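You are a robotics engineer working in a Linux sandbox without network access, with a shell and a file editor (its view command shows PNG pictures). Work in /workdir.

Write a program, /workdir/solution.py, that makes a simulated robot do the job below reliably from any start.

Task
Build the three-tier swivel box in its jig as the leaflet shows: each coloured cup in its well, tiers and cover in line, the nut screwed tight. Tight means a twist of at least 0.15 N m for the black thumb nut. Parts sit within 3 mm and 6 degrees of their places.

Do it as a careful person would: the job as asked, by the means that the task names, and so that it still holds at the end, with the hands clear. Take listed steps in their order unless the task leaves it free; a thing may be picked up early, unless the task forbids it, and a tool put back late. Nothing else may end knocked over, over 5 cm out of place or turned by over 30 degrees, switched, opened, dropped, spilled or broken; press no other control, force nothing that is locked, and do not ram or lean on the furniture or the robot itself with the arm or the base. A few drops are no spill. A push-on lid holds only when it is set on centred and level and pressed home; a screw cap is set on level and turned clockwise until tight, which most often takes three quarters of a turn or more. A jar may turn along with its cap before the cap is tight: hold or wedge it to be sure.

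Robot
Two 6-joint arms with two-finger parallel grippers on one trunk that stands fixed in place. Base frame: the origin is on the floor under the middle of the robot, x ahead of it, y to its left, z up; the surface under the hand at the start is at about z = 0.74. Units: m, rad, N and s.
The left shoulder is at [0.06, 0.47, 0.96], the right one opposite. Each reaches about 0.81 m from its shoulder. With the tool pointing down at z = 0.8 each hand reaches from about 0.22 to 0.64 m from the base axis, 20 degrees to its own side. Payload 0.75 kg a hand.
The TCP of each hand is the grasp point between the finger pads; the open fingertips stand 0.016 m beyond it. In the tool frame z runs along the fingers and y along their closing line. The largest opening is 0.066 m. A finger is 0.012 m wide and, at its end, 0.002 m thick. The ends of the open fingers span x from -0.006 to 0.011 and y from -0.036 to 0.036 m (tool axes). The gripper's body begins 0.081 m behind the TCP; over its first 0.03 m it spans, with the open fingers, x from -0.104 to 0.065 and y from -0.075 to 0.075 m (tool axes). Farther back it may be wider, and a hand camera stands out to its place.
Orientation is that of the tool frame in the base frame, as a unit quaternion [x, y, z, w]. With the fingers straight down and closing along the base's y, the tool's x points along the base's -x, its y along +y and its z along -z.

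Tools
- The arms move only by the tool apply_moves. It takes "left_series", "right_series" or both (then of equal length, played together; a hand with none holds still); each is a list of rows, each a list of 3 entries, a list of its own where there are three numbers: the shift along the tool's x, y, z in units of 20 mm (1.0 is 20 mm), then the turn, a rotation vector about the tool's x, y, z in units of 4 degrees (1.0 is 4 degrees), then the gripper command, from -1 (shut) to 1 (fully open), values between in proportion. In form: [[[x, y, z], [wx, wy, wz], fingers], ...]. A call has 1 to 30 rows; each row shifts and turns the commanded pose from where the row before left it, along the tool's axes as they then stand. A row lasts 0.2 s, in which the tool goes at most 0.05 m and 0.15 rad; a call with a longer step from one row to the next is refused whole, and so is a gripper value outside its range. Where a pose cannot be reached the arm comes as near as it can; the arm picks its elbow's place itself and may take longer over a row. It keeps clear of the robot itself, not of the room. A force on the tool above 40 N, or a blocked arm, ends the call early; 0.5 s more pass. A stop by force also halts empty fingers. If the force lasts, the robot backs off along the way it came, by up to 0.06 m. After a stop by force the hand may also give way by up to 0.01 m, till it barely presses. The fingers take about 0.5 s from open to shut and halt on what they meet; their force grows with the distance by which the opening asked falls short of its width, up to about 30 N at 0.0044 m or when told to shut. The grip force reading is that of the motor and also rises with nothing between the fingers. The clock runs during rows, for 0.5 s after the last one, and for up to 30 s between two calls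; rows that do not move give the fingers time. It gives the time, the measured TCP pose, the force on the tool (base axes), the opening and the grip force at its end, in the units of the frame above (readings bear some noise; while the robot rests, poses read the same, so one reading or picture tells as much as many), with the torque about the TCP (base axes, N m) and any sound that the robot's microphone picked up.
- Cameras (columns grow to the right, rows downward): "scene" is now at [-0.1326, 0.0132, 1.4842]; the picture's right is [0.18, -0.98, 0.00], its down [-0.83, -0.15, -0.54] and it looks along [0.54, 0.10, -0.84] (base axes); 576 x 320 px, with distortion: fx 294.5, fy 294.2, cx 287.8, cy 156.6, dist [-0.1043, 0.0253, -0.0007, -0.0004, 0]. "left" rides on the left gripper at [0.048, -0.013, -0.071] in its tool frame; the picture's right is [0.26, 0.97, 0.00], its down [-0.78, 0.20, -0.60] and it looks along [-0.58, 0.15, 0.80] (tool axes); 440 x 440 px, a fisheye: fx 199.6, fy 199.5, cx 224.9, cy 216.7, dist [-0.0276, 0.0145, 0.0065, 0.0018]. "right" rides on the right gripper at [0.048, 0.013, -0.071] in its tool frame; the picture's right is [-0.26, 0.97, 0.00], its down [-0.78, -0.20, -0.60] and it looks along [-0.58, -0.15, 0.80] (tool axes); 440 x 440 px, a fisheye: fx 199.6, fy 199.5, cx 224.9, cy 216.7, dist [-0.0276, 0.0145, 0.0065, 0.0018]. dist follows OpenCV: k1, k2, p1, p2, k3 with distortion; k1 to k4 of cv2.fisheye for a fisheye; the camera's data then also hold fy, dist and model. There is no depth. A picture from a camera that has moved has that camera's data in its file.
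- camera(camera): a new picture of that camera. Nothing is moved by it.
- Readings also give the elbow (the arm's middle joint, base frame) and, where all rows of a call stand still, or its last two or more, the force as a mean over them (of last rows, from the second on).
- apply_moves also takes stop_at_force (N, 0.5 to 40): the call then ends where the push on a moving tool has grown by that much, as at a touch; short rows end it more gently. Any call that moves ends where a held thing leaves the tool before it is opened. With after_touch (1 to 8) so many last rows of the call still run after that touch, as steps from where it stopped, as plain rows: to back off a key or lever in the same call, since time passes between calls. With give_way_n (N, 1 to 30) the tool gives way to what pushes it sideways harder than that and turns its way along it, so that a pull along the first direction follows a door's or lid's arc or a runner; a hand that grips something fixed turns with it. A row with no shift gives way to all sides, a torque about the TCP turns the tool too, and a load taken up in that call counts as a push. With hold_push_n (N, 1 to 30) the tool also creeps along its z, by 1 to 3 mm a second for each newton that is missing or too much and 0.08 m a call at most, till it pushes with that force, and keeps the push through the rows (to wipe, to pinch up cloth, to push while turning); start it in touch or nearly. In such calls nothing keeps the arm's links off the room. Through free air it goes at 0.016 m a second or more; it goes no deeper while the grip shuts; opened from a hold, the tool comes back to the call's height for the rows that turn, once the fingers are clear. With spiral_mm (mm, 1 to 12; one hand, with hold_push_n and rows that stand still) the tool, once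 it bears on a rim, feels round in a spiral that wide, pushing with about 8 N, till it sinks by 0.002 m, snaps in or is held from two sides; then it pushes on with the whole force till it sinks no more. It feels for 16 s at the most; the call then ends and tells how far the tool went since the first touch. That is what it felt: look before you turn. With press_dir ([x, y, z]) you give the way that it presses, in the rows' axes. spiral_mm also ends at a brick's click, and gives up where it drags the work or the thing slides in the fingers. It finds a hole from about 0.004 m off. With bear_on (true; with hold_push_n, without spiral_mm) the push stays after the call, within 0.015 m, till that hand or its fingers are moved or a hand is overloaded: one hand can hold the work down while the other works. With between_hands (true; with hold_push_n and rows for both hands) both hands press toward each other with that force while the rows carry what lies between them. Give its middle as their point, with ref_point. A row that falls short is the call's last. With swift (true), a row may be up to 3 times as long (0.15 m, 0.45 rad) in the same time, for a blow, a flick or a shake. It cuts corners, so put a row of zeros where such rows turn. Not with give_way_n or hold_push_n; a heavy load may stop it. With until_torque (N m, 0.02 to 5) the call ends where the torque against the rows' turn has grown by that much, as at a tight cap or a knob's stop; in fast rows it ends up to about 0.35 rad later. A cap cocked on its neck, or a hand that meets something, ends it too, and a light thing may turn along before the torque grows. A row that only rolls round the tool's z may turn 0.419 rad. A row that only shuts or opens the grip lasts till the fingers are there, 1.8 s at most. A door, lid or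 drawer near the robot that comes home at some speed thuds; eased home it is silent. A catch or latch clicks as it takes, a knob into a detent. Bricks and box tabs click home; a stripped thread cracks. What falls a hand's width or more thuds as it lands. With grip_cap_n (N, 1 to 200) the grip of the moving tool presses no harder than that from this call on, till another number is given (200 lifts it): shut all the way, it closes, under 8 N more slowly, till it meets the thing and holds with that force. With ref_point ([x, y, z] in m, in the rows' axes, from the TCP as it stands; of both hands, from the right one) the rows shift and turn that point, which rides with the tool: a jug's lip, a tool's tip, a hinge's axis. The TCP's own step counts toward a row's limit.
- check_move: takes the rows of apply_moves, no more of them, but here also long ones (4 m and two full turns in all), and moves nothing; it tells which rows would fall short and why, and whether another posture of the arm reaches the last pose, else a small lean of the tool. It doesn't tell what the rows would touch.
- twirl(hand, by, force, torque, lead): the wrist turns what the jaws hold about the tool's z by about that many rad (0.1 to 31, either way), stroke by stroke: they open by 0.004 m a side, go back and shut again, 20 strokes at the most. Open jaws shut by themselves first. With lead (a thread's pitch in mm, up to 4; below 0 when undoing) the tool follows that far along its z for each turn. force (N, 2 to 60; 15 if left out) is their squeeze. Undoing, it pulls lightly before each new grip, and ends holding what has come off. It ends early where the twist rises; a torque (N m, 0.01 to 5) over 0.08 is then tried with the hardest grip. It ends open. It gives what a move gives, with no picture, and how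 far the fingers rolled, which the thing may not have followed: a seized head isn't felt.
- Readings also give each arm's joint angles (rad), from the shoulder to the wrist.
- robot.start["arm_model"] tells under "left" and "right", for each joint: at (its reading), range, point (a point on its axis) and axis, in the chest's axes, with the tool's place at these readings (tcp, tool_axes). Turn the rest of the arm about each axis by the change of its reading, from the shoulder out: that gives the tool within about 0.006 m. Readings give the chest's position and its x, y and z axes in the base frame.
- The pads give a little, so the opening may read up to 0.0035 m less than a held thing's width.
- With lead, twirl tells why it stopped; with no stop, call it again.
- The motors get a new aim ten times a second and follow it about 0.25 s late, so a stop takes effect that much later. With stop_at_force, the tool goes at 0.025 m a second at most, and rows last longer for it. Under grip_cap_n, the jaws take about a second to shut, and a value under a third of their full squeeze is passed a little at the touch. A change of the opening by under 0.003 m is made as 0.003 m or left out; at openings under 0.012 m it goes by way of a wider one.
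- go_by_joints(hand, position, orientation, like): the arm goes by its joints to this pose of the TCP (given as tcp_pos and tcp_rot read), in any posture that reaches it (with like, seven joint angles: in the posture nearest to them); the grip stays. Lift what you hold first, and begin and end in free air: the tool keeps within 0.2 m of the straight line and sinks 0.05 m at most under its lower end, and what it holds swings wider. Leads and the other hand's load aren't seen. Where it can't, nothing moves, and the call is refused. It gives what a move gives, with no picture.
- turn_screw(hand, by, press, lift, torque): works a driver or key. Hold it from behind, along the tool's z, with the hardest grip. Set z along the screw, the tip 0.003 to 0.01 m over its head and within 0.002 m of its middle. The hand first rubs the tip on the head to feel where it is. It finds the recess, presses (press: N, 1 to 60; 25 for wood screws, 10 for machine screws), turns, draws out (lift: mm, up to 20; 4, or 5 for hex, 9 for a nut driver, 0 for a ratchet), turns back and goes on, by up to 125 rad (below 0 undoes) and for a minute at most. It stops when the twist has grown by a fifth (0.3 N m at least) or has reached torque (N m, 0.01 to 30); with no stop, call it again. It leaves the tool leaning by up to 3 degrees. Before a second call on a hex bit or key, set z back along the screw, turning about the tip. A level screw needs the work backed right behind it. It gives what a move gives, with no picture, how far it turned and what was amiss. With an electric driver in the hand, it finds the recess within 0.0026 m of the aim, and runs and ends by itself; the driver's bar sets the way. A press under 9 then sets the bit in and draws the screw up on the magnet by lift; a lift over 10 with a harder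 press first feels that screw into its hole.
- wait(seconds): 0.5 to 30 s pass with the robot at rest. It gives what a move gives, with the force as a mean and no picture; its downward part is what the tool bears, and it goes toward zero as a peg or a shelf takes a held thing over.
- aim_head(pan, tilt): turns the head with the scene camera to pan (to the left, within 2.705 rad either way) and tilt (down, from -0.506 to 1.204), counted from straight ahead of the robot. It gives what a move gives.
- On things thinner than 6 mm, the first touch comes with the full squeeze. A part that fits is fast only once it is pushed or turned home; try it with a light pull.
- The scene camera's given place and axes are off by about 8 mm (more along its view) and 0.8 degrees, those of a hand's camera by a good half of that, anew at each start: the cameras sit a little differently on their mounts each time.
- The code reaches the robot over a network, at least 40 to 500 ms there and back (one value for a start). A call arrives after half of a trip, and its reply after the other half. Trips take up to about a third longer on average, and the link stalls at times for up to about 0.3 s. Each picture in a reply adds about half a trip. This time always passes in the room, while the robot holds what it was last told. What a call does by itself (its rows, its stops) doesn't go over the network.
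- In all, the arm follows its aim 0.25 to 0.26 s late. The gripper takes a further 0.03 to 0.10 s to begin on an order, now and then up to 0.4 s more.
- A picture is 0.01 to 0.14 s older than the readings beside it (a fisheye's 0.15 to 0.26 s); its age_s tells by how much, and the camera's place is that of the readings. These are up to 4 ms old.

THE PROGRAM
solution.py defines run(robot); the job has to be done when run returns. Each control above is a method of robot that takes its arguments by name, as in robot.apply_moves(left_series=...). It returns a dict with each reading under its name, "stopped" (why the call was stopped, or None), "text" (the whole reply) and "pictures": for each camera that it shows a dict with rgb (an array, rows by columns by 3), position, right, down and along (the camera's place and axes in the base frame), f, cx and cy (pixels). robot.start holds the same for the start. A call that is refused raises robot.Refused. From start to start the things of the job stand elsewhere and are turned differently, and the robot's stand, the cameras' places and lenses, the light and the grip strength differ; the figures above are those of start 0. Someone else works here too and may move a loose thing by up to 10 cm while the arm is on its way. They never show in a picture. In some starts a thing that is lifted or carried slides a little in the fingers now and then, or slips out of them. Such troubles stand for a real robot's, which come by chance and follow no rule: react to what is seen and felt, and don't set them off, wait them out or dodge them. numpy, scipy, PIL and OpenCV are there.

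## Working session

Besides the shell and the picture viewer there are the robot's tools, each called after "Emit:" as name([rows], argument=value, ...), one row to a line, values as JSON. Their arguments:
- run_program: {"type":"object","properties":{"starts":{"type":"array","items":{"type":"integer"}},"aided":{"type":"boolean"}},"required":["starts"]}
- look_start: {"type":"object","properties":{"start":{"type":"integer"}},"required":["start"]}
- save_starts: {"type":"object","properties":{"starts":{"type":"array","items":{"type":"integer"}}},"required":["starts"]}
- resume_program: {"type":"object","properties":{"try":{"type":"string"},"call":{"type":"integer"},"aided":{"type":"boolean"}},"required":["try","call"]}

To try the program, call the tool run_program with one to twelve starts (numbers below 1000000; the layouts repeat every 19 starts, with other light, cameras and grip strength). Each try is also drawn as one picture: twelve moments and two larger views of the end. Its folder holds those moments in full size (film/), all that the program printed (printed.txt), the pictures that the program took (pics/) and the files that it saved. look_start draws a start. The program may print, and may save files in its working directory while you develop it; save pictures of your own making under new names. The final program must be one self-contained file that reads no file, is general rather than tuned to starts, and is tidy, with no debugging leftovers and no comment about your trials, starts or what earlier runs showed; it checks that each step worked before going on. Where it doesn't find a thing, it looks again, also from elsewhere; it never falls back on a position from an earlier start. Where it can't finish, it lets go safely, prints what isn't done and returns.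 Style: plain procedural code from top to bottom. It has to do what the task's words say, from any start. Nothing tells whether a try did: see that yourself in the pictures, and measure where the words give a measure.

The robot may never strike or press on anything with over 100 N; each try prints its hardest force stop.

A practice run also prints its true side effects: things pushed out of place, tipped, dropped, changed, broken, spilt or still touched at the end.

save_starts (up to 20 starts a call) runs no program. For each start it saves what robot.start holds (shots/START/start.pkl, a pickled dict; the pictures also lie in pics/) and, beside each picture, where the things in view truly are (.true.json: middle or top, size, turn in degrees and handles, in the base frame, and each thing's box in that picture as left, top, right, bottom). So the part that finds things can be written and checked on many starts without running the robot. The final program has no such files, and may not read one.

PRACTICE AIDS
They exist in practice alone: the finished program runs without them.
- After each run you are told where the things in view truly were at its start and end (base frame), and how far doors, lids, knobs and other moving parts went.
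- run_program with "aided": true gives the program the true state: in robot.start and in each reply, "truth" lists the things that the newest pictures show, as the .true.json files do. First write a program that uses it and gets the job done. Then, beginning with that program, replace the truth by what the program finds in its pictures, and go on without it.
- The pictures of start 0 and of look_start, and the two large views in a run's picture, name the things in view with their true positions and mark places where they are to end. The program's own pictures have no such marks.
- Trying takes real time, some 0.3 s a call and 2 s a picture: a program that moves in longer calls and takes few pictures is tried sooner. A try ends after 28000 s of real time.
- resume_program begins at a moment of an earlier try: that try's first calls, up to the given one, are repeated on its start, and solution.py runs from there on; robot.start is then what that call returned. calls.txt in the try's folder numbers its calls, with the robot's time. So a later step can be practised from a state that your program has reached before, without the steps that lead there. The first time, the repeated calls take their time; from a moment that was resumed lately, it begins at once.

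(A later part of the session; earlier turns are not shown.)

```bash
cd /workdir; wc -l src/*.py; cat src/p1_frames.py src/p2_shapes.py
```

```text
  164 src/p1_frames.py
  107 src/p2_shapes.py
  180 src/p3_track.py
  148 src/p4_move.py
   71 src/p5_calib.py
  147 src/p6_find.py
  281 src/p7_plan.py
  172 src/p8_look.py
  144 src/p9a_hand.py
  261 src/p9b_box.py
   96 src/p9c_nut.py
  141 src/p9d_task.py
 1912 total
"""Build the three-tier swivel box in its jig.

Poses are 4x4 matrices in metres; the sizes of things are written in millimetres. The jig, where
it is first seen, fixes the world frame, and each arm is calibrated against it with its own camera.
"""
from itertools import product

import cv2
import numpy as np
from scipy.ndimage import gaussian_filter1d
from scipy.spatial import ConvexHull
from scipy.spatial.distance import cdist
from scipy.spatial.transform import Rotation

MM = 0.001
DEG = np.pi / 180
TABLE = 0.74
SIDE = {"right": 1, "left": -1}


# ---------------------------------------------------------------- frames

def frame(position=(0, 0, 0), rotation=np.eye(3)):
    pose = np.eye(4)
    pose[:3, :3] = rotation
    pose[:3, 3] = position
    return pose


def shift(x=0.0, y=0.0, z=0.0):
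    return frame((x, y, z))


def turn(axis, angle):
    """Rotation about the x (0), y (1) or z (2) axis."""
    i, j = (axis + 1) % 3, (axis + 2) % 3
    pose = np.eye(4)
    pose[i, i] = pose[j, j] = np.cos(angle)
    pose[j, i] = np.sin(angle)
    pose[i, j] = -pose[j, i]
    return pose


def inv(pose):
    return frame(-pose[:3, :3].T @ pose[:3, 3], pose[:3, :3].T)


def at(pose, points):
    return np.asarray(points, float) @ pose[:3, :3].T + pose[:3, 3]


def nudge(step):
    """The pose made of a shift and a rotation vector."""
    return frame(step[:3], cv2.Rodrigues(np.array(step[3:], float))[0])


def gap(a, b):
    """The nudge, in a's own axes, that leads from a to b."""
    between = inv(a) @ b
    return np.r_[between[:3, 3], Rotation.from_matrix(between[:3, :3]).as_rotvec()]


def adjoint(pose):
    """Carries a small nudge from the pose's own axes into its parent's."""
    rotation = pose[:3, :3]
    arm = np.cross(pose[:3, 3], rotation.T).T
    return np.block([[rotation, arm], [np.zeros((3, 3)), rotation]])


def spread(millimetres, degrees, about=np.eye(4)):
    """Covariance of a pose that is unsure by so much along and round the axes of `about`."""
    sigma = np.r_[np.broadcast_to(millimetres, 3) * MM, np.broadcast_to(degrees, 3) * DEG]
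    root = adjoint(about) * sigma
    return root @ root.T


def wrap(angle):
    return (angle + np.pi) % (2 * np.pi) - np.pi


def yaw_of(pose):
    return np.arctan2(-pose[0, 1], pose[1, 1])


def lean_of(pose):
    return np.arccos(np.clip(pose[2, 2], -1, 1))


def upright(x, y, z, yaw):
    return shift(x, y, z) @ turn(2, yaw)


def apart(a, b):
    return np.hypot(*(a[:2, 3] - b[:2, 3]))


def pointing(heading, tilt):
    """Fingers down, then swung by `tilt` towards `heading`, the way the hand camera faces."""
    return turn(2, heading) @ turn(1, np.pi - tilt)


# ---------------------------------------------------------------- kinematics

UPPER_ARM = np.hypot(0.06, 0.3)
UPPER_BEND = np.arctan2(0.06, 0.3)
FOREARM = 0.3
WRIST_TO_TCP = 0.1997
JOINT_LOW = np.array([-2.9, -1.6, 0.42, -1.9, 0.25, -2.93])
JOINT_HIGH = np.array([2.9, 1.2, 2.75, 1.9, 2.1, 2.93])


def shoulder(hand):
    return np.array([0.06, -0.47 * SIDE[hand], 0.96])


def forward(hand, q):
    """Tool pose at the joint angles q, and the joints' screw axes as columns."""
    side = SIDE[hand]
    chain = [(2, side, 0, (0, 0, 0)), (1, 1, 0, (0.06, 0, 0.3)), (1, 1, -np.pi / 2, (FOREARM, 0, 0)),
             (0, side, 0, (0, 0, 0)), (1, 1, 0, (0, 0, 0)), (0, side, 0, (WRIST_TO_TCP, 0, 0))]
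    pose, points, axes = frame(shoulder(hand)), [], []
    for angle, (axis, sign, zero, link) in zip(q, chain):
        points.append(pose[:3, 3])
        axes.append(sign * pose[:3, axis])
        pose = pose @ turn(axis, sign * angle + zero) @ frame(link)
    return pose @ turn(1, np.pi / 2), np.c_[np.cross(points, axes), axes].T


def inverse(hand, pose):
    """Joint angles for a tool pose; beyond its reach the arm is stretched towards it."""
    side = SIDE[hand]
    x, y, z = pose[:3, 3] - WRIST_TO_TCP * pose[:3, 2] - shoulder(hand)
    bearing, radius = np.arctan2(y, x), np.hypot(x, y)
    span = np.hypot(radius, z)
    cosine = (UPPER_ARM ** 2 + span ** 2 - FOREARM ** 2) / (2 * UPPER_ARM * span)
    upper = np.arctan2(z, radius) + np.arccos(min(cosine, 1))
    fore = np.arctan2(z - UPPER_ARM * np.sin(upper), radius - UPPER_ARM * np.cos(upper))
    lift = np.pi / 2 - upper - UPPER_BEND
    wrist = turn(1, fore) @ turn(2, -bearing) @ pose @ turn(1, -np.pi / 2)
    return np.array([side * bearing, lift, np.pi / 2 - fore - lift,
                     side * np.arctan2(wrist[1, 0], -wrist[2, 0]), np.arccos(np.clip(wrist[0, 0], -1, 1)),
                     side * np.arctan2(wrist[0, 1], wrist[0, 2])])


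def tool_at(arm, q):
    """Where the tool truly is when the joints read q."""
    return frame(arm["errors"][6:9]) @ forward(arm["hand"], q + arm["errors"][:6])[0]


def joints_for(arm, pose):
    """What the joints read when the tool truly is at this pose."""
    return inverse(arm["hand"], frame(-arm["errors"][6:9]) @ pose) - arm["errors"][:6]


def tool(arm):
    return tool_at(arm, arm["q"])


def joint_room(arm, pose):
    """How far the tightest joint is from its useful limit at this pose; below zero it is out of reach."""
    q = joints_for(arm, pose)
    return min((q - JOINT_LOW).min(), (JOINT_HIGH - q).min(), q[2] + arm["errors"][2] - JOINT_LOW[2])


# ---------------------------------------------------------------- shapes
# A shape has sharp edges (rows of point and direction), rounded bodies that show an outline,
# and convex solids that hide what lies behind them. Its origin is under its middle.

TIER_LENGTH, TIER_WIDTH, TIER_HEIGHT, COVER_HEIGHT = 124.0, 50.0, 23.0, 12.0
POST_X, FAR_WELL_X, NEAR_WELL_X = 49.9, -36.9, 9.0
BOARD = (-85, 85, -42.1, 45, 1.5, 13.1)
BOTTOM_TIER = (-62, 62, -25, 25, 13.1, 26.7)
STOP = (-69.5, -52.4, 26.6, 42.3, 13.1, 80.9)
POST_TOP = 101.8
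CUP_PROFILE = [(11.5, 0), (14.9, 3), (16, 6), (16.6, 10), (16.1, 13.5), (14.6, 17.2)]
COLLAR_PROFILE = [(8.3, 0), (8.55, 0.3), (8.55, 7.1), (8.3, 7.4)]
NUT_PROFILE = [(11.5, 0.6), (13.15, 1.8), (13.5, 15.7), (11, 19), (7.5, 20.6), (2.5, 22)]
LEVELS = BOTTOM_TIER[5] + np.cumsum([0, TIER_HEIGHT, TIER_HEIGHT, COVER_HEIGHT, COLLAR_PROFILE[-1][1]])


def line(start, end, step=3.0, trim=2.0):
    start, end = np.array(start, float), np.array(end, float)
    length = np.linalg.norm(end - start)
    way = (end - start) / length
    along = np.linspace(trim, length - trim, max(2, int((length - 2 * trim) / step) + 1))
    return np.c_[(start + along[:, None] * way) * MM, np.tile(way, (len(along), 1))]


def ring(x, y, z, radius, count=None):
    angle = np.linspace(0, 2 * np.pi, count or max(14, int(radius * 3)), endpoint=False)
    cos, sin = np.cos(angle), np.sin(angle)
    return np.c_[(x + radius * cos) * MM, (y + radius * sin) * MM, 0 * cos + z * MM, -sin, cos, 0 * cos]


def rim(box, z, trim=2.0):
    ends = [(box[0], box[2], z), (box[1], box[2], z), (box[1], box[3], z), (box[0], box[3], z)]
    return [line(ends[i - 1], ends[i], trim=trim) for i in range(4)]


def uprights(box):
    return [line((x, y, box[4]), (x, y, box[5])) for x in box[:2] for y in box[2:4]]


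def corners(box):
    return np.array([(x, y, z) for x in box[:2] for y in box[2:4] for z in box[4:]]) * MM


def lathe(profile, x=0.0, count=48):
    return np.vstack([ring(x, 0, z, radius, count)[:, :3] for radius, z in profile])


def solid(points, grow=-0.3):
    """The planes that bound the convex hull of the points."""
    planes = np.unique(np.round(ConvexHull(points).equations, 6), axis=0)
    return planes - [0, 0, 0, grow * MM]


def jig_shape():
    post = [(2.7, BOTTOM_TIER[5] + 3), (2.7, POST_TOP - 0.8), (1.9, POST_TOP)]
    edges = rim(BOARD, BOARD[4]) + rim(BOARD, BOARD[5]) + uprights(BOARD)
    edges += rim(STOP, STOP[5]) + uprights(STOP) + rim(BOTTOM_TIER, BOTTOM_TIER[5], 4)
    edges += [ring(x, 0, BOTTOM_TIER[5], 17.55) for x in (FAR_WELL_X, NEAR_WELL_X)]
    edges += [ring(x, y, 14.2, 3.9, 10) for x in (-74.9, 74.9) for y in (17.8, -32.2)]
    solids = [solid(corners(box)) for box in (BOARD, BOTTOM_TIER, STOP)] + [solid(lathe(post, POST_X, 8))]
    return {"edges": np.vstack(edges), "rounds": [lathe(post, POST_X, 24)], "solids": solids}


def slab_shape(height, wells):
    box = (-TIER_LENGTH / 2, TIER_LENGTH / 2, -TIER_WIDTH / 2, TIER_WIDTH / 2, 0, height)
    prism = np.vstack([ring(x * (box[1] - 3.2), y * (box[3] - 3.2), z, 3.2, 12)[:, :3]
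                       for x in (-1, 1) for y in (-1, 1) for z in (0.9, height)])
    edges = rim(box, height, 4) + [ring(POST_X, 0, height, 3.2)] + [ring(x, 0, height, 17.55) for x in wells]
    return {"edges": np.vstack(edges), "rounds": [prism], "solids": [solid(prism)], "body": corners(box),
            "height": height * MM, "width": TIER_WIDTH * MM, "round": False}


def turned_shape(profile, edge):
    """A part that is turned on a lathe, with one sharp circular edge (radius and height) within its outline."""
    return {"edges": ring(0, 0, edge[1], edge[0]), "rounds": [lathe(profile)], "solids": [solid(lathe(profile, count=24))],
            "body": lathe(profile, count=12), "height": profile[-1][1] * MM,
            "width": 2 * max(radius for radius, _ in profile) * MM, "round": True}


def finger_shape(opening):
    """The edges of both fingers that the hand camera sees, in the tool frame."""
    edges = []
    for side in (-1, 1):
        near, far, back, outer, heel = [(x, side * (opening / MM / 2 + y), z) for x, y, z in (
            (7.2, 0, 16), (-1.6, 0, 16), (-23.8, 6.15, -45), (7.9, 2.33, 16), (17.4, 23.3, -32))]
        edges += [line(near, far, 0.5, 1.5), line(far, back, 1.5, 3), line(outer, heel, 1.5, 3)]
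    return {"edges": np.vstack(edges), "rounds": [], "solids": []}


JIG = jig_shape()
SHAPES = {"tier": slab_shape(TIER_HEIGHT, (FAR_WELL_X, NEAR_WELL_X)), "cover": slab_shape(COVER_HEIGHT, ()),
          "cup": turned_shape(CUP_PROFILE, (10.8, 17.2)), "collar": turned_shape(COLLAR_PROFILE, (3.15, 7.4)),
          "nut": turned_shape(NUT_PROFILE, (13.5, 15.7))}
CUP_MOUTH = {"edges": np.vstack([ring(0, 0, 17.2, radius) for radius in (10.8, 14.4)]), "rounds": [], "solids": []}
for _shape in SHAPES.values():
    _shape["hull"] = solid(_shape["body"], 1.0)

# One finger, its y counted outward from its pad, and the body of the gripper.
FINGER = [np.array(piece) * MM for piece in (
    [(x, y, z) for x, z, ys in ((7.9, 16, (0, 2.4)), (-2, 16, (0, 2.4)), (17.4, -32, (5, 24)), (-26, -50, (7, 26)))
     for y in ys],
    [(x, y, z) for y in (5, 29) for x, z in ((17, -32), (23, -38), (24, -45), (20, -53), (14, -56), (-27, -54),
                                             (-27, -45))])] + [corners((-26, 16, 7, 36, -80, -52))]
FINGER_SOLIDS = {side: [solid(piece * [1, side, 1], 1.2) for piece in FINGER] for side in (-1, 1)}
PALM_SOLID = solid(corners((-110, 10, -90, 90, -110, -66)), 0)
```

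```bash
cd /workdir; cat src/p7_plan.py
```

```text
# ---------------------------------------------------------------- planning

# Margins round the hand, sideways and below it, and what it costs to have no more than that.
MARGINS = ((12, 6, 0), (7, 6, 0.5), (4, 4, 2), (2, 2, 7))
PAD = np.array([2.8, 0, 13]) * MM
FINGERTIP = np.array([(-2, 0, 16), (7.9, 0, 16)]) * MM
TIPS_ABOVE_FOOT = {"cup": 7.5, "tier": 8.0, "cover": 3.0, "collar": 1.5, "nut": 6.0}
POST = (POST_X - 3, POST_X + 3, -3, 3, 0, POST_TOP)


def cloud(sections, step):
    """Points that fill a body given by rectangular sections (z, x from, x to, y from, y to)."""
    sections, points = np.array(sections, float), []
    spaced = lambda low, high: np.linspace(low, high, int(np.ceil((high - low) / step)) + 1)
    for z in spaced(sections[0, 0], sections[-1, 0]):
        x0, x1, y0, y1 = [np.interp(z, sections[:, 0], column) for column in sections.T[1:]]
        points += [(x, y, z) for x in spaced(x0, x1) for y in spaced(y0, y1)]
    return np.array(points) * MM


FINGER_CLOUD = cloud([(-80, -25, 23, 5, 30), (-45, -25, 23, 6, 28), (-32, -20, 18, 5, 24), (16, -2.5, 8.5, 0, 2.5)], 7)
BODY_CLOUD = np.vstack([cloud([(back, *sides), (front, *sides)], 10) for back, front, sides in (
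    (-111, -81, (-32, 24, -75, 75)), (-80, -70, (-25, 23, -40, 40)), (-120, -100, (-108, -32, -26, 26)),
    (-190, -120, (-24, 24, -24, 24)), (-100, -69, (24, 66, -24, 24)))])


def hand_cloud(opening):
    finger = FINGER_CLOUD + [0, opening / 2, 0]
    return np.vstack([finger, finger * [1, -1, 1], BODY_CLOUD])


def part_cloud(kind):
    low, high = SHAPES[kind]["body"].min(0) / MM, SHAPES[kind]["body"].max(0) / MM
    return cloud([(z, low[0], high[0], low[1], high[1]) for z in (0, high[2])], 8)


def robot_heights(x, y):
    """The robot's own deck and arm bases, which overhang the near edge of the table."""
    return np.where((x < 0.175) & (np.abs(np.abs(y) - 0.47) < 0.12), 0.94, np.where(x < 0.185, 0.862, 0))


def ground_heights(job):
    """Heights of what is no part of the job. Whatever isn't seen to be table counts as tall, the leaflet as a slope."""
    x, y = MAP_POINTS[..., 0], MAP_POINTS[..., 1]
    behind = x > job["jig"][0, 3] + 0.08
    bare = cv2.morphologyEx(np.uint8(job["table"]), cv2.MORPH_OPEN, disc(6 * MM))
    unknown = cv2.fillConvexPoly(np.uint8(behind), cv2.convexHull(cv2.findNonZero(bare)), 1) & (1 - bare)
    for part in job["parts"].values():
        if part["pose"] is not None:
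            cv2.polylines(unknown, [footprint(at(part["pose"], SHAPES[part["kind"]]["body"]))], True, 0, 10)
    unknown = cv2.morphologyEx(unknown, cv2.MORPH_OPEN, disc(12 * MM))
    depth = cv2.distanceTransform(unknown, cv2.DIST_L2, 3) * CELL
    heights = TABLE + unknown * np.where(behind, np.minimum(0.02 + 2.6 * depth, 0.3), np.minimum(4 * depth, 0.11))
    return np.float32(np.maximum(heights, robot_heights(x + 0.01, y)))


def height_maps(job, without=None, level=0):
    """Heights of everything on the table, with the box up to a level at least, grown sideways by each margin."""
    bodies = [at(job["jig"], corners(box)) for box in (BOARD, (*BOTTOM_TIER[:5], LEVELS[level]), STOP, POST)]
    bodies += [at(part["pose"], SHAPES[part["kind"]]["body"]) for part in job["parts"].values()
               if part is not without and part["pose"] is not None]
    heights = np.full(MAP_SIZE, TABLE, np.float32)
    for body in sorted(bodies, key=lambda body: body[:, 2].max()):
        cv2.fillConvexPoly(heights, footprint(body), float(body[:, 2].max()))
    heights = np.maximum(heights, job["ground"])
    return [cv2.dilate(heights, disc(margin * MM)) for margin, _, _ in MARGINS]


def lift_needed(heights, points):
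    return (heights[tuple(cells(points).T)] - points[:, 2]).max()


def open_for(kind):
    return min(FULL_OPENING, SHAPES[kind]["width"] + 16 * MM)


def grasp_pose(kind, tilt, along=0, heading=0, roll=0, higher=0):
    """The tool's pose in a part's frame, with the lowest corner of the fingertips at its set height."""
    height = TIPS_ABOVE_FOOT[kind] + higher + 3 * np.cos(tilt * DEG) + 5 * abs(np.sin(tilt * DEG))
    height += 0.4 * SHAPES[kind]["width"] / MM * abs(np.sin(roll * DEG))
    return (shift(along * MM, 0, height * MM) @ turn(2, heading * DEG) @ turn(0, roll * DEG) @ pointing(0, tilt * DEG)
            @ frame(-PAD))


def ways_to_hold(kind, purpose):
    """The ways to hold a part: "final" ones to put it in, "plain" and "awkward" ones just to shift it.

    What slides down the post is held at its hole, or it would jam.
    """
    slab, final, awkward = not SHAPES[kind]["round"], purpose == "final", purpose == "awkward"
    tilts = range(-24, 50, 6) if not slab else range(-48, 55, 6) if final else range(-30 if awkward else -15, 50, 15)
    alongs = [0] if not slab else [POST_X - 1] if final else [-45, -25, 0, 25, 45] if awkward else [-25, 0, 25]
    rolls = [0] if not awkward else [-6, 0, 6] if slab else [-12, 0, 12]
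    fair = 30 if slab else 19 if final and kind != "cup" else 25
    ways = []
    for hand, tilt, along, heading, roll, higher in product(SIDE, tilts, alongs, [0, 180] if slab else [0], rolls,
                                                            [0, 7] if awkward and kind == "tier" else [0]):
        cost = (tilt / fair) ** 2 + abs(along) / 100 + 1.5 * awkward + 1.5 * bool(roll) + higher / 10
        cost += slab * (0.5 * (tilt < 0) + 1.5 * (final and not heading))
        ways.append({"cost": cost, "hand": hand, "grasp": grasp_pose(kind, tilt, along, heading, roll, higher),
                     "opening": open_for(kind) - 7 * MM * awkward, "final": final})
    return ways


def pose_cost(arm, maps, pose, points, rise):
    """What it costs to have the tool at this pose and to go straight up from it; infinite if it can't."""
    room = joint_room(arm, pose)
    if room > 0.025:
        room = min(room, joint_room(arm, shift(z=rise) @ pose))
    if room <= 0.025:
        return np.inf
    q = joints_for(arm, pose)
    x, y, z = at(forward(arm["hand"], q)[0], points).T
    if (robot_heights(x - 0.004, y) > z).any():
        return np.inf
    points = at(pose, points)
    slack = 0.3 * (points[:, 2] - points[:, 2].min())
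    for heights, (_, below, cost) in zip(maps, MARGINS):
        if lift_needed(heights, points - np.outer(slack.clip(0, below * MM), (0, 0, 1))) <= 0:
            return cost + 8 * max(0, 0.2 - room) + 10 * max(0, 1.1 - q[2]) ** 2 + 0.15 * abs(q[5])
    return np.inf


def cheapest(options):
    return min(options, key=lambda option: option[0], default=(np.inf, None))


def yaws_of(kind, pose, step=10):
    """A round part may be thought of as turned any way."""
    return [pose @ turn(2, yaw) for yaw in (np.arange(0, 360, step) * DEG if SHAPES[kind]["round"] else [0])]


def reaching(job, maps, ways, end, poses, care=1, rise=0.05, closer=0):
    """Those of the ways that can also hold the part at one of these poses, which becomes their end; cheapest first."""
    longer = []
    for way in ways:
        arm, points = job["arms"][way["hand"]], hand_cloud(way["opening"] - closer)
        cost, pose = cheapest((pose_cost(arm, maps, pose @ way["grasp"], points, rise), pose) for pose in poses)
        if np.isfinite(cost):
            longer.append({**way, "cost": way["cost"] + care * cost, end: pose})
    return sorted(longer, key=lambda way: way["cost"])


def least(ways):
    return ways[0]["cost"] if ways else np.inf


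def picking(job, maps, ways, part):
    """The ways that pick the part up where it lies; each time the hand was blocked there, it keeps a wider margin."""
    maps = maps[:max(1, len(maps) - part["blocked"])]
    return reaching(job, maps, ways, "from", yaws_of(part["kind"], part["pose"], 5))


def ways_out(job, maps, part):
    """The best ways to pick a part up only to set it down elsewhere."""
    ways = picking(job, maps, ways_to_hold(part["kind"], "plain"), part)
    if least(ways) > 3:
        ways += picking(job, maps, ways_to_hold(part["kind"], "awkward"), part)
    return sorted(ways, key=lambda way: way["cost"])[:30]


def resting_places(job, maps, kind):
    """Clear places on the table where both hands reach well; each is a list of poses that come to the same."""
    radius, points = np.linalg.norm(SHAPES[kind]["body"][:, :2], axis=1).max(), part_cloud(kind)
    clear = cv2.distanceTransform(np.uint8((maps[-1] < TABLE + MM) & job["table"]), cv2.DIST_L2, 3) * CELL
    x, y = MAP_POINTS[..., 0], MAP_POINTS[..., 1]
    far = np.hypot(x - 0.06, np.abs(y) + 0.47) - 1.5 * np.minimum(clear - radius, 0.04) + 3 * (0.31 - x).clip(0)
    far[clear < min(radius + 0.02, 0.045)] = np.inf
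    for _ in range(10):
        if np.isfinite(far.min()):
            cell = np.unravel_index(far.argmin(), MAP_SIZE)
            far[np.hypot(x - x[cell], y - y[cell]) < 0.06] = np.inf
            poses = [upright(*MAP_POINTS[cell], yaw) for yaw in np.arange(0, 360, 30) * DEG]
            roomy = [pose for pose in poses if lift_needed(maps[0], at(pose, points)) < MM
                     and job["table"][tuple(cells(at(pose, points)).T)].all()]
            yield from [roomy] if SHAPES[kind]["round"] else [[pose] for pose in roomy]


def plan(job, part, goal, rise):
    """The next carry for a part: straight to its goal, or first to a spot from which that works better."""
    kind, maps = part["kind"], height_maps(job, part)
    finals = reaching(job, maps, ways_to_hold(kind, "final"), "to", yaws_of(kind, goal), 1 if kind == "cup" else 2, rise,
                      8 * MM)
    legs = picking(job, maps, finals, part)
    cost = least(legs)
    if cost > 4 + least(finals):
        outs = ways_out(job, maps, part)
        for poses in resting_places(job, maps, kind):
            onward = 3 + least(reaching(job, maps, finals, "from", poses))
            firsts = reaching(job, maps, outs, "to", poses) if onward < cost - 0.3 else []
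            if onward + 0.5 * least(firsts) < cost:
                cost, legs = onward + 0.5 * least(firsts), firsts
    return legs[0] if legs else None


def plan_aside(job, part):
    """The carry that brings a part to a spot where it is in easy reach even beside the finished box, or None."""
    outs, later = ways_out(job, height_maps(job, part), part), height_maps(job, part, 3)
    legs = min((reaching(job, later, outs, "to", poses, 2) for poses in resting_places(job, later, part["kind"])),
               key=least, default=[])
    return legs[0] if legs else None


def plan_drag(job, part):
    """The hand, its pose with one open fingertip on a part, and the shift that draws the part into reach; or None."""
    kind, maps, later = part["kind"], height_maps(job, part), height_maps(job, part, 3)
    top, points = at(part["pose"], (0, 0, SHAPES[kind]["height"])), hand_cloud(FULL_OPENING)
    tips = np.vstack([FINGERTIP + (0, side * (FULL_OPENING / 2 + MM), 0) for side in (-1, 1)])
    touches, drags = [], []
    for hand, heading, roll, tilt in product(SIDE, range(0, 360, 10), range(-56, 57, 8), range(-48, 49, 8)):
        rotation = (turn(2, heading * DEG) @ turn(0, roll * DEG) @ pointing(0, tilt * DEG))[:3, :3]
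        touch = frame(top - min(tips @ rotation.T, key=lambda tip: tip[2]), rotation)
        touches.append((pose_cost(job["arms"][hand], maps, touch, points, 0.03), hand, touch))
    touches = sorted(touches, key=lambda touch: touch[0])[:20]
    for heading, length in product(np.arange(0, 360, 20) * DEG, (0.05, 0.09)):
        path = [shift(step * np.cos(heading), step * np.sin(heading)) for step in np.linspace(0, length, 7)[1:]]
        swept = np.vstack([at(step @ part["pose"], part_cloud(kind)) for step in path])
        if lift_needed(maps[-1], swept) > MM or not job["table"][tuple(cells(swept).T)].all():
            continue
        onward = reaching(job, later, ways_to_hold(kind, "plain"), "from", yaws_of(kind, path[-1] @ part["pose"]))
        for cost, hand, touch in touches:
            cost += max(pose_cost(job["arms"][hand], maps, step @ touch, points, 0.03) for step in path)
            drags.append((cost + least(onward) + 10 * length, (hand, touch, path[-1])))
    cost, drag = cheapest(drags)
    return drag if np.isfinite(cost) else None


def hemmed_in(job, part, level):
    """Whether a part gets much harder to pick up once the box has grown to this level."""
    if part["pose"] is None or apart(part["pose"], job["jig"]) > 0.25:
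        return False
    now, later = [least(picking(job, height_maps(job, part, height), ways_to_hold(part["kind"], "plain"), part))
                  for height in (0, level)]
    return later > min(now + 3, 9)


def raised(heights, points, path):
    """The path, lifted smoothly so that the points, which ride with the tool, clear everything."""
    levels = np.array([pose[2, 3] + max(0, lift_needed(heights, at(pose, points)) + 0.014) for pose in path])
    steps = np.abs(np.subtract.outer(np.arange(len(path)), np.arange(len(path))))
    levels = (levels - 0.006 * np.maximum(steps - 2, 0)).max(1)
    return [shift(z=level - pose[2, 3]) @ pose for level, pose in zip(levels, path)]


def bent(arm, pose, most):
    """The pose, turned further down where the wrist would otherwise be straight, which the arm can't follow."""
    q = joints_for(arm, pose)
    lack = 0.45 - 0.5 * (q[4] * np.sin(q[3])) ** 2 - q[4] * np.cos(q[3])
    pivot = frame(pose[:3, 3]) @ turn(2, q[0] * SIDE[arm["hand"]])
    return pivot @ turn(1, np.clip(lack, 0, most)) @ inv(pivot) @ pose


def route(job, arm, goal, step):
    """Poses that rise, go over at the least height that clears everything, and come straight down to the goal."""
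    heights, start, part = height_maps(job, arm["held"])[0], tool(arm), arm["held"]
    points = hand_cloud(arm["opening"])
    if part:
        points = np.vstack([points, at(part["in hand"], part_cloud(part["kind"]))])
    path = raised(heights, points, [start] + between(arm, start, shift(z=0.006) @ goal, 0.01, 0.06))
    path = [bent(arm, pose, 0.06 * min(index, len(path) - 1 - index)) for index, pose in enumerate(path)]
    path = raised(heights, points, path)
    marks = [start] + path[:-1:2] + [path[-1], goal]
    return [pose for a, b in zip(marks, marks[1:]) if np.abs(a - b).max() > MM for pose in between(arm, a, b, step, 0.13)]


def parking_pose(arm):
    return shift(0.25, -0.42 * SIDE[arm["hand"]], 1.05) @ pointing(0, 0)


def travel(job, arm, goal, step=0.025):
    """Go to a pose by a clear route. If the arm ends far off, it starts afresh from its parking pose."""
    arm["parked"] = False
    for _ in range(2):
        stopped = follow(arm, route(job, arm, goal, step), rest=2)
        if stopped or np.linalg.norm(miss(arm, goal)) < 0.04:
            return stopped
        say("ASTRAY")  # dbg
        go_by_joints(arm, joints_for(arm, parking_pose(arm)))
    raise RuntimeError(f"the {arm['hand']} arm does not get where it should")
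```

```bash
cd /workdir; cat src/p4_move.py src/p9a_hand.py
```

```text
# ---------------------------------------------------------------- moving

FULL_OPENING = 0.066


def sag(hand, q):
    """How far each joint hangs beyond its command under the arm's own weight."""
    upper, fore = np.sin(q[1] + UPPER_BEND), np.sin(q[1] + q[2])
    tip = forward(hand, q * [0, 1, 1, 1, 1, 1])[0][0, 2]
    return np.array([0, 12 * upper + 16 * fore + 2 * tip, 5 * fore + tip, 0, 4 * tip, 0]) / 1000


def friction(hand, q):
    """How far each joint trails its command while it moves."""
    return np.array([2.5, 7.5 + 550 * sag(hand, q)[1], 7, 2.5, 3.5, 3]) / 1000


def read_pose(reply, hand):
    return frame(reply[hand + "_tcp_pos"], Rotation.from_quat(reply[hand + "_tcp_rot"]).as_matrix())


def note_readings(arm, reply):
    """Keep the joint angles (sharpened by the finer reading of the tool's place), the opening, and the
    twist about the upright that the last joint's torque stands for."""
    hand = arm["hand"]
    q = np.delete(reply[hand + "_joint angles"], 2)
    pose, screws = forward(hand, q)
    slopes = screws[:3] + np.cross(screws[3:].T, pose[:3, 3]).T
    miss = reply[hand + "_tcp_pos"] - pose[:3, 3]
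    arm["q"] = q + slopes.T @ np.linalg.solve(slopes @ slopes.T + 0.04 * np.eye(3), miss)
    arm["opening"] = reply[hand + "_gripper_width"]
    arm["twist"] = reply[hand + "_ft_torque"] @ pose[:3, 2] / pose[2, 2]


def resting_command(arm):
    """The commanded pose under which the arm hangs where it is."""
    return forward(arm["hand"], arm["q"] - sag(arm["hand"], arm["q"]))[0]


def new_arm(robot, hand):
    arm = {"robot": robot, "hand": hand, "grip": 1.0, "way": np.zeros(6), "held": None, "parked": False,
           "errors": np.zeros(15), "sightings": []}
    note_readings(arm, robot.start)
    arm["command"] = resting_command(arm)
    arm["given mount"] = inv(forward(hand, arm["q"])[0]) @ given_pose(robot.start["pictures"][hand])
    return arm


def between(arm, start, end, step=0.03, swing=0.11):
    """Poses from start to end. The wrist goes straight and the hand turns the way its last joint allows."""
    wrists = [at(pose, (0, 0, -WRIST_TO_TCP)) for pose in (start, end)]
    bearings = [np.arctan2(*(wrist - shoulder(arm["hand"]))[1::-1]) for wrist in wrists]
    headings = [bearing + wrap(yaw_of(pose) - bearing) for bearing, pose in zip(bearings, (start, end))]
    leans = [turn(2, -heading) @ frame(rotation=pose[:3, :3]) for heading, pose in zip(headings, (start, end))]
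    change, swivel = gap(*leans), headings[1] - headings[0]
    distance = max(np.linalg.norm(wrists[1] - wrists[0]), np.linalg.norm(end[:3, 3] - start[:3, 3]))
    count = int(max(1, np.ceil(distance / step), np.ceil(np.hypot(swivel, np.linalg.norm(change)) / swing)))
    return [frame(wrists[0] + share * (wrists[1] - wrists[0])) @ turn(2, headings[0] + share * swivel) @ leans[0]
            @ nudge(share * change) @ shift(z=WRIST_TO_TCP) for share in np.arange(1, count + 1) / count]


def rows_to(command, goal, grip):
    """Rows of apply_moves that lead from one commanded pose to the next, with the pose after each."""
    step = gap(command, goal)
    count = int(max(1, np.ceil(np.linalg.norm(step[:3]) / 0.048), np.ceil(np.linalg.norm(step[3:]) / 0.145)))
    poses = [command @ nudge(step * k / count) for k in range(count + 1)]
    steps = [gap(a, b) for a, b in zip(poses, poses[1:])]
    return [([list(s[:3] / 0.02), list(s[3:] / (4 * DEG)), grip], pose) for s, pose in zip(steps, poses[1:])]


def send(arm, rows, **options):
    """Run rows and take note of the readings; gives the reply."""
    reply = arm["robot"].apply_moves(**{arm["hand"] + "_series": rows}, **options)
    note_readings(arm, reply)
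    if "commanded pose is now the measured" in reply["text"]:
        arm["command"] = resting_command(arm)
    return reply


def follow(arm, poses, rest=0, slack=0.0012, free=True, **options):
    """Lead the tool through true poses. Each joint is commanded ahead by what friction and weight hold it back.

    Where a move through free air ends tells what the command really is. Gives why it stopped, if it did.
    """
    hand, start = arm["hand"], arm["q"]
    lead = inverse(hand, arm["command"]) - start + sag(hand, start)
    rows, command, before, way = [], arm["command"], start, np.zeros(6)
    for pose in poses:
        q = joints_for(arm, pose)
        moving = np.abs(q - before) > slack / len(poses)
        way = np.where(moving, np.sign(q - before), way)
        lead = np.where(moving, way * friction(hand, q), lead)
        aim = np.clip(q - sag(hand, q) + lead, JOINT_LOW - 0.1, JOINT_HIGH + 0.02)
        rows += rows_to(command, forward(hand, aim)[0], arm["grip"])
        command, before = rows[-1][1], q
    rows += rows_to(command, command, arm["grip"]) * rest
    arm["way"] = np.where(way, way, arm["way"])
    for first in range(0, len(rows), 30):
        arm["command"] = rows[first:first + 30][-1][1]
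        reply = send(arm, [row for row, _ in rows[first:first + 30]], **options)
        if reply["stopped"]:
            return reply["stopped"]
    if free:
        aim, band = inverse(hand, arm["command"]), friction(hand, arm["q"])
        lag = arm["q"] - aim - sag(hand, arm["q"])
        error = np.where((arm["q"] - start) * way > 0.002, lag + way * band, lag - lag.clip(-band, band))
        arm["command"] = forward(hand, aim + error.clip(-0.03, 0.03))[0]
    return None


def go_by_joints(arm, q):
    pose = forward(arm["hand"], q)[0]
    note_readings(arm, arm["robot"].go_by_joints(
        hand=arm["hand"], position=list(pose[:3, 3]), orientation=list(Rotation.from_matrix(pose[:3, :3]).as_quat()),
        like=list(np.insert(q, 2, 0))))
    arm["command"] = resting_command(arm)


def move(arm, goal, step=0.03, **options):
    return follow(arm, between(arm, tool(arm), goal, step), **options)


def miss(arm, goal, point=np.eye(4)):
    """How far a point that rides with the tool is from where the goal would put it."""
    return (tool(arm) @ point)[:3, 3] - (goal @ point)[:3, 3]


def settle(arm, goal, within, point=np.eye(4), tries=6):
    """Bring the point that near sideways. The shoulder and elbow have much play, so they are never turned back."""
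    weights = 1 / np.r_[0.2 * MM, 0.2 * MM, 2 * MM, np.full(3, 0.4 * DEG)]
    for _ in range(tries):
        pose = tool(arm)
        wanted = np.r_[-miss(arm, goal, point), pose[:3, :3] @ gap(pose, goal)[3:]]
        if np.hypot(*wanted[:2]) < within and wanted[2] > -2.5 * within and np.linalg.norm(wanted[3:]) < 1.2 * DEG:
            return True
        screws = forward(arm["hand"], arm["q"] + arm["errors"][:6])[1]
        slopes = adjoint(frame(arm["errors"][6:9] - (pose @ point)[:3, 3])) @ screws * weights[:, None]
        stiffness = np.full(6, 1 / 0.02 ** 2)
        for _ in range(3):
            step = np.linalg.solve(slopes.T @ slopes + np.diag(stiffness), slopes.T @ (weights * wanted))
            stiffness[1:3] = np.where(step * arm["way"] < 0, 1e12, stiffness)[1:3]
        follow(arm, [tool_at(arm, arm["q"] + step)], rest=1, slack=0.0005)
    return np.hypot(*miss(arm, goal, point)[:2]) < within


def set_fingers(arm, opening, **options):
    arm["grip"] = float(np.clip(2 * opening / FULL_OPENING - 1, -1, 1))
    send(arm, [[[0, 0, 0], [0, 0, 0], arm["grip"]]], **options)
# ---------------------------------------------------------------- picking up and putting down

def sight_part(job, arm, picture, part, doubt, least=0.6):
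    """Measure a part that lies about where it is thought to; False if it isn't there."""
    score, pose = fit_part(picture, part["kind"], part["pose"], doubt, blocks_for(job, arm, picture, part))
    note("part", score=score, moved=gap(part["pose"], pose))  # dbg
    if score > least:
        part["pose"] = pose
    return score > least


def holds(arm, kind):
    return -4.5 * MM < arm["opening"] - SHAPES[kind]["width"] < 4 * MM


def lose(arm, part):
    """The part is gone from its place or from the fingers: rise clear and mark it as missing."""
    say("LOST")  # dbg
    part.update(pose=None, near=tool(arm)[:3, 3], placed=False)
    arm["held"] = None
    set_fingers(arm, open_for(part["kind"]))
    move(arm, shift(z=0.04) @ tool(arm), 0.015)
    return False


def squeezed(kind, pose):
    """A part's pose in the tool frame once the pads have drawn it into the middle and squared it up."""
    centre = frame(pose[:3, 3] if SHAPES[kind]["round"] else PAD)
    side = pose[:3, 1] * np.sign(pose[1, 1])
    if not SHAPES[kind]["round"]:
        pose = centre @ nudge(np.r_[0, 0, 0, np.cross(side, (0, 1, 0))]) @ inv(centre) @ pose
    return shift(y=-pose[1, 3]) @ pose


def take_hold(job, arm, part, grasp, opening):
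    """Come down on a part, measuring it at three heights, and shut the fingers on it."""
    kind = part["kind"]
    set_fingers(arm, opening)
    travel(job, arm, shift(z=0.045) @ part["pose"] @ grasp)
    if not sight_part(job, arm, take_picture(arm), part, lying(4, 3, kind)):
        return lose(arm, part)
    move(arm, shift(z=0.015) @ part["pose"] @ grasp, 0.012, rest=2)
    if not sight_part(job, arm, take_picture(arm), part, lying(1.5, 1.5, kind), 0.5):
        return lose(arm, part)
    move(arm, shift(z=0.001) @ part["pose"] @ grasp, 0.004, rest=1)
    if miss(arm, part["pose"] @ grasp)[2] > 7 * MM:
        part["blocked"] += 1
        say("BLOCKED")  # dbg
        return lose(arm, part)
    settle(arm, part["pose"] @ grasp, 1.3 * MM, tries=3)
    sight_part(job, arm, take_picture(arm), part, lying(1, 1, kind), 0.5)
    note("grasp", miss=miss(arm, part["pose"] @ grasp))  # dbg
    part["in hand"] = part["as gripped"] = squeezed(kind, inv(tool(arm)) @ part["pose"])
    set_fingers(arm, 0)
    arm["held"] = part
    return holds(arm, kind) or lose(arm, part)


def pick(job, arm, part, leg):
    part["pose"] = leg["from"]
    if not take_hold(job, arm, part, leg["grasp"], leg["opening"]):
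        return False
    move(arm, shift(z=0.02) @ tool(arm), 0.01, rest=2)
    if not holds(arm, part["kind"]):
        return lose(arm, part)
    sight_held(arm, take_picture(arm))
    return True


def carry(job, arm, goal):
    """Bring the held part to a pose; False if it is lost on the way."""
    part = arm["held"]
    for _ in range(3):
        stopped = travel(job, arm, goal @ inv(part["in hand"]))
        if not holds(arm, part["kind"]):
            return lose(arm, part)
        if not stopped:
            break
    return True


def release(arm, opening):
    part = arm["held"]
    pose = tool(arm) @ part["in hand"]
    part["pose"], arm["held"] = upright(*pose[:3, 3], yaw_of(pose)), None
    set_fingers(arm, opening)
    move(arm, shift(z=0.04) @ tool(arm), 0.012, rest=2)


def put_down(job, arm, goal, measure=True):
    """Set the held part on the table; False if it is lost on the way."""
    part = arm["held"]
    if not carry(job, arm, shift(z=0.02) @ goal):
        return False
    if measure:
        sight_held(arm, take_picture(arm))
    move(arm, shift(z=-0.003) @ goal @ inv(part["in hand"]), 0.005, rest=1, free=False)
    release(arm, open_for(part["kind"]))
    part.update(pose=goal, blocked=0)
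    return True


def drag_out(job, part):
    """Draw a part that no grasp reaches into the open with one fingertip; False if there is no way to."""
    drag = plan_drag(job, part)
    if drag is None:
        return False
    hand, touch, pull = drag
    say("\ndrag %s %s %s" % (hand, f1(touch[:3, 2], 1), f1(pull[:3, 3])))  # dbg
    arm, planned = use(job, hand), part["pose"][:3, 3].copy()
    set_fingers(arm, FULL_OPENING)
    travel(job, arm, shift(z=0.03) @ touch)
    for height in (0.008, -0.005):
        picture = take_picture(arm)
        sight_jig(job, arm, picture)
        sight_part(job, arm, picture, part, lying(3, 3, part["kind"]))
        goal = frame(part["pose"][:3, 3] - planned) @ shift(z=height) @ touch
        move(arm, goal, 0.004, rest=2, free=height > 0)
        note("down", miss=miss(arm, goal))  # dbg
    follow(arm, between(arm, goal, pull @ goal, 0.005), rest=1, free=False)
    note("down", miss=miss(arm, pull @ goal))  # dbg
    move(arm, shift(z=0.03) @ pull @ goal, 0.01, rest=1)
    part.update(pose=None, near=planned + pull[:3, 3], blocked=0)
    return True


def bring_over(job, arm, leg, height):
    """Carry the held part to a height over its goal. If it has slid too far to go on with, it is put back."""
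    part = arm["held"]
    if not carry(job, arm, shift(z=height) @ leg["to"]):
        return False
    picture = take_picture(arm)
    seen = sight_held(arm, picture)
    sight_jig(job, arm, picture)
    swung = lean_of(leg["to"] @ leg["grasp"] @ part["in hand"]) > 14 * DEG
    if (seen and not swung and joint_room(arm, leg["to"] @ inv(part["in hand"])) > -0.04) or part["put back"] > 1:
        return True
    say("PUTBACK %s %s" % (seen, swung))  # dbg
    part["put back"] += 1
    part["in hand"] = inv(leg["grasp"])
    put_down(job, arm, leg["from"], measure=False)
    return False
```

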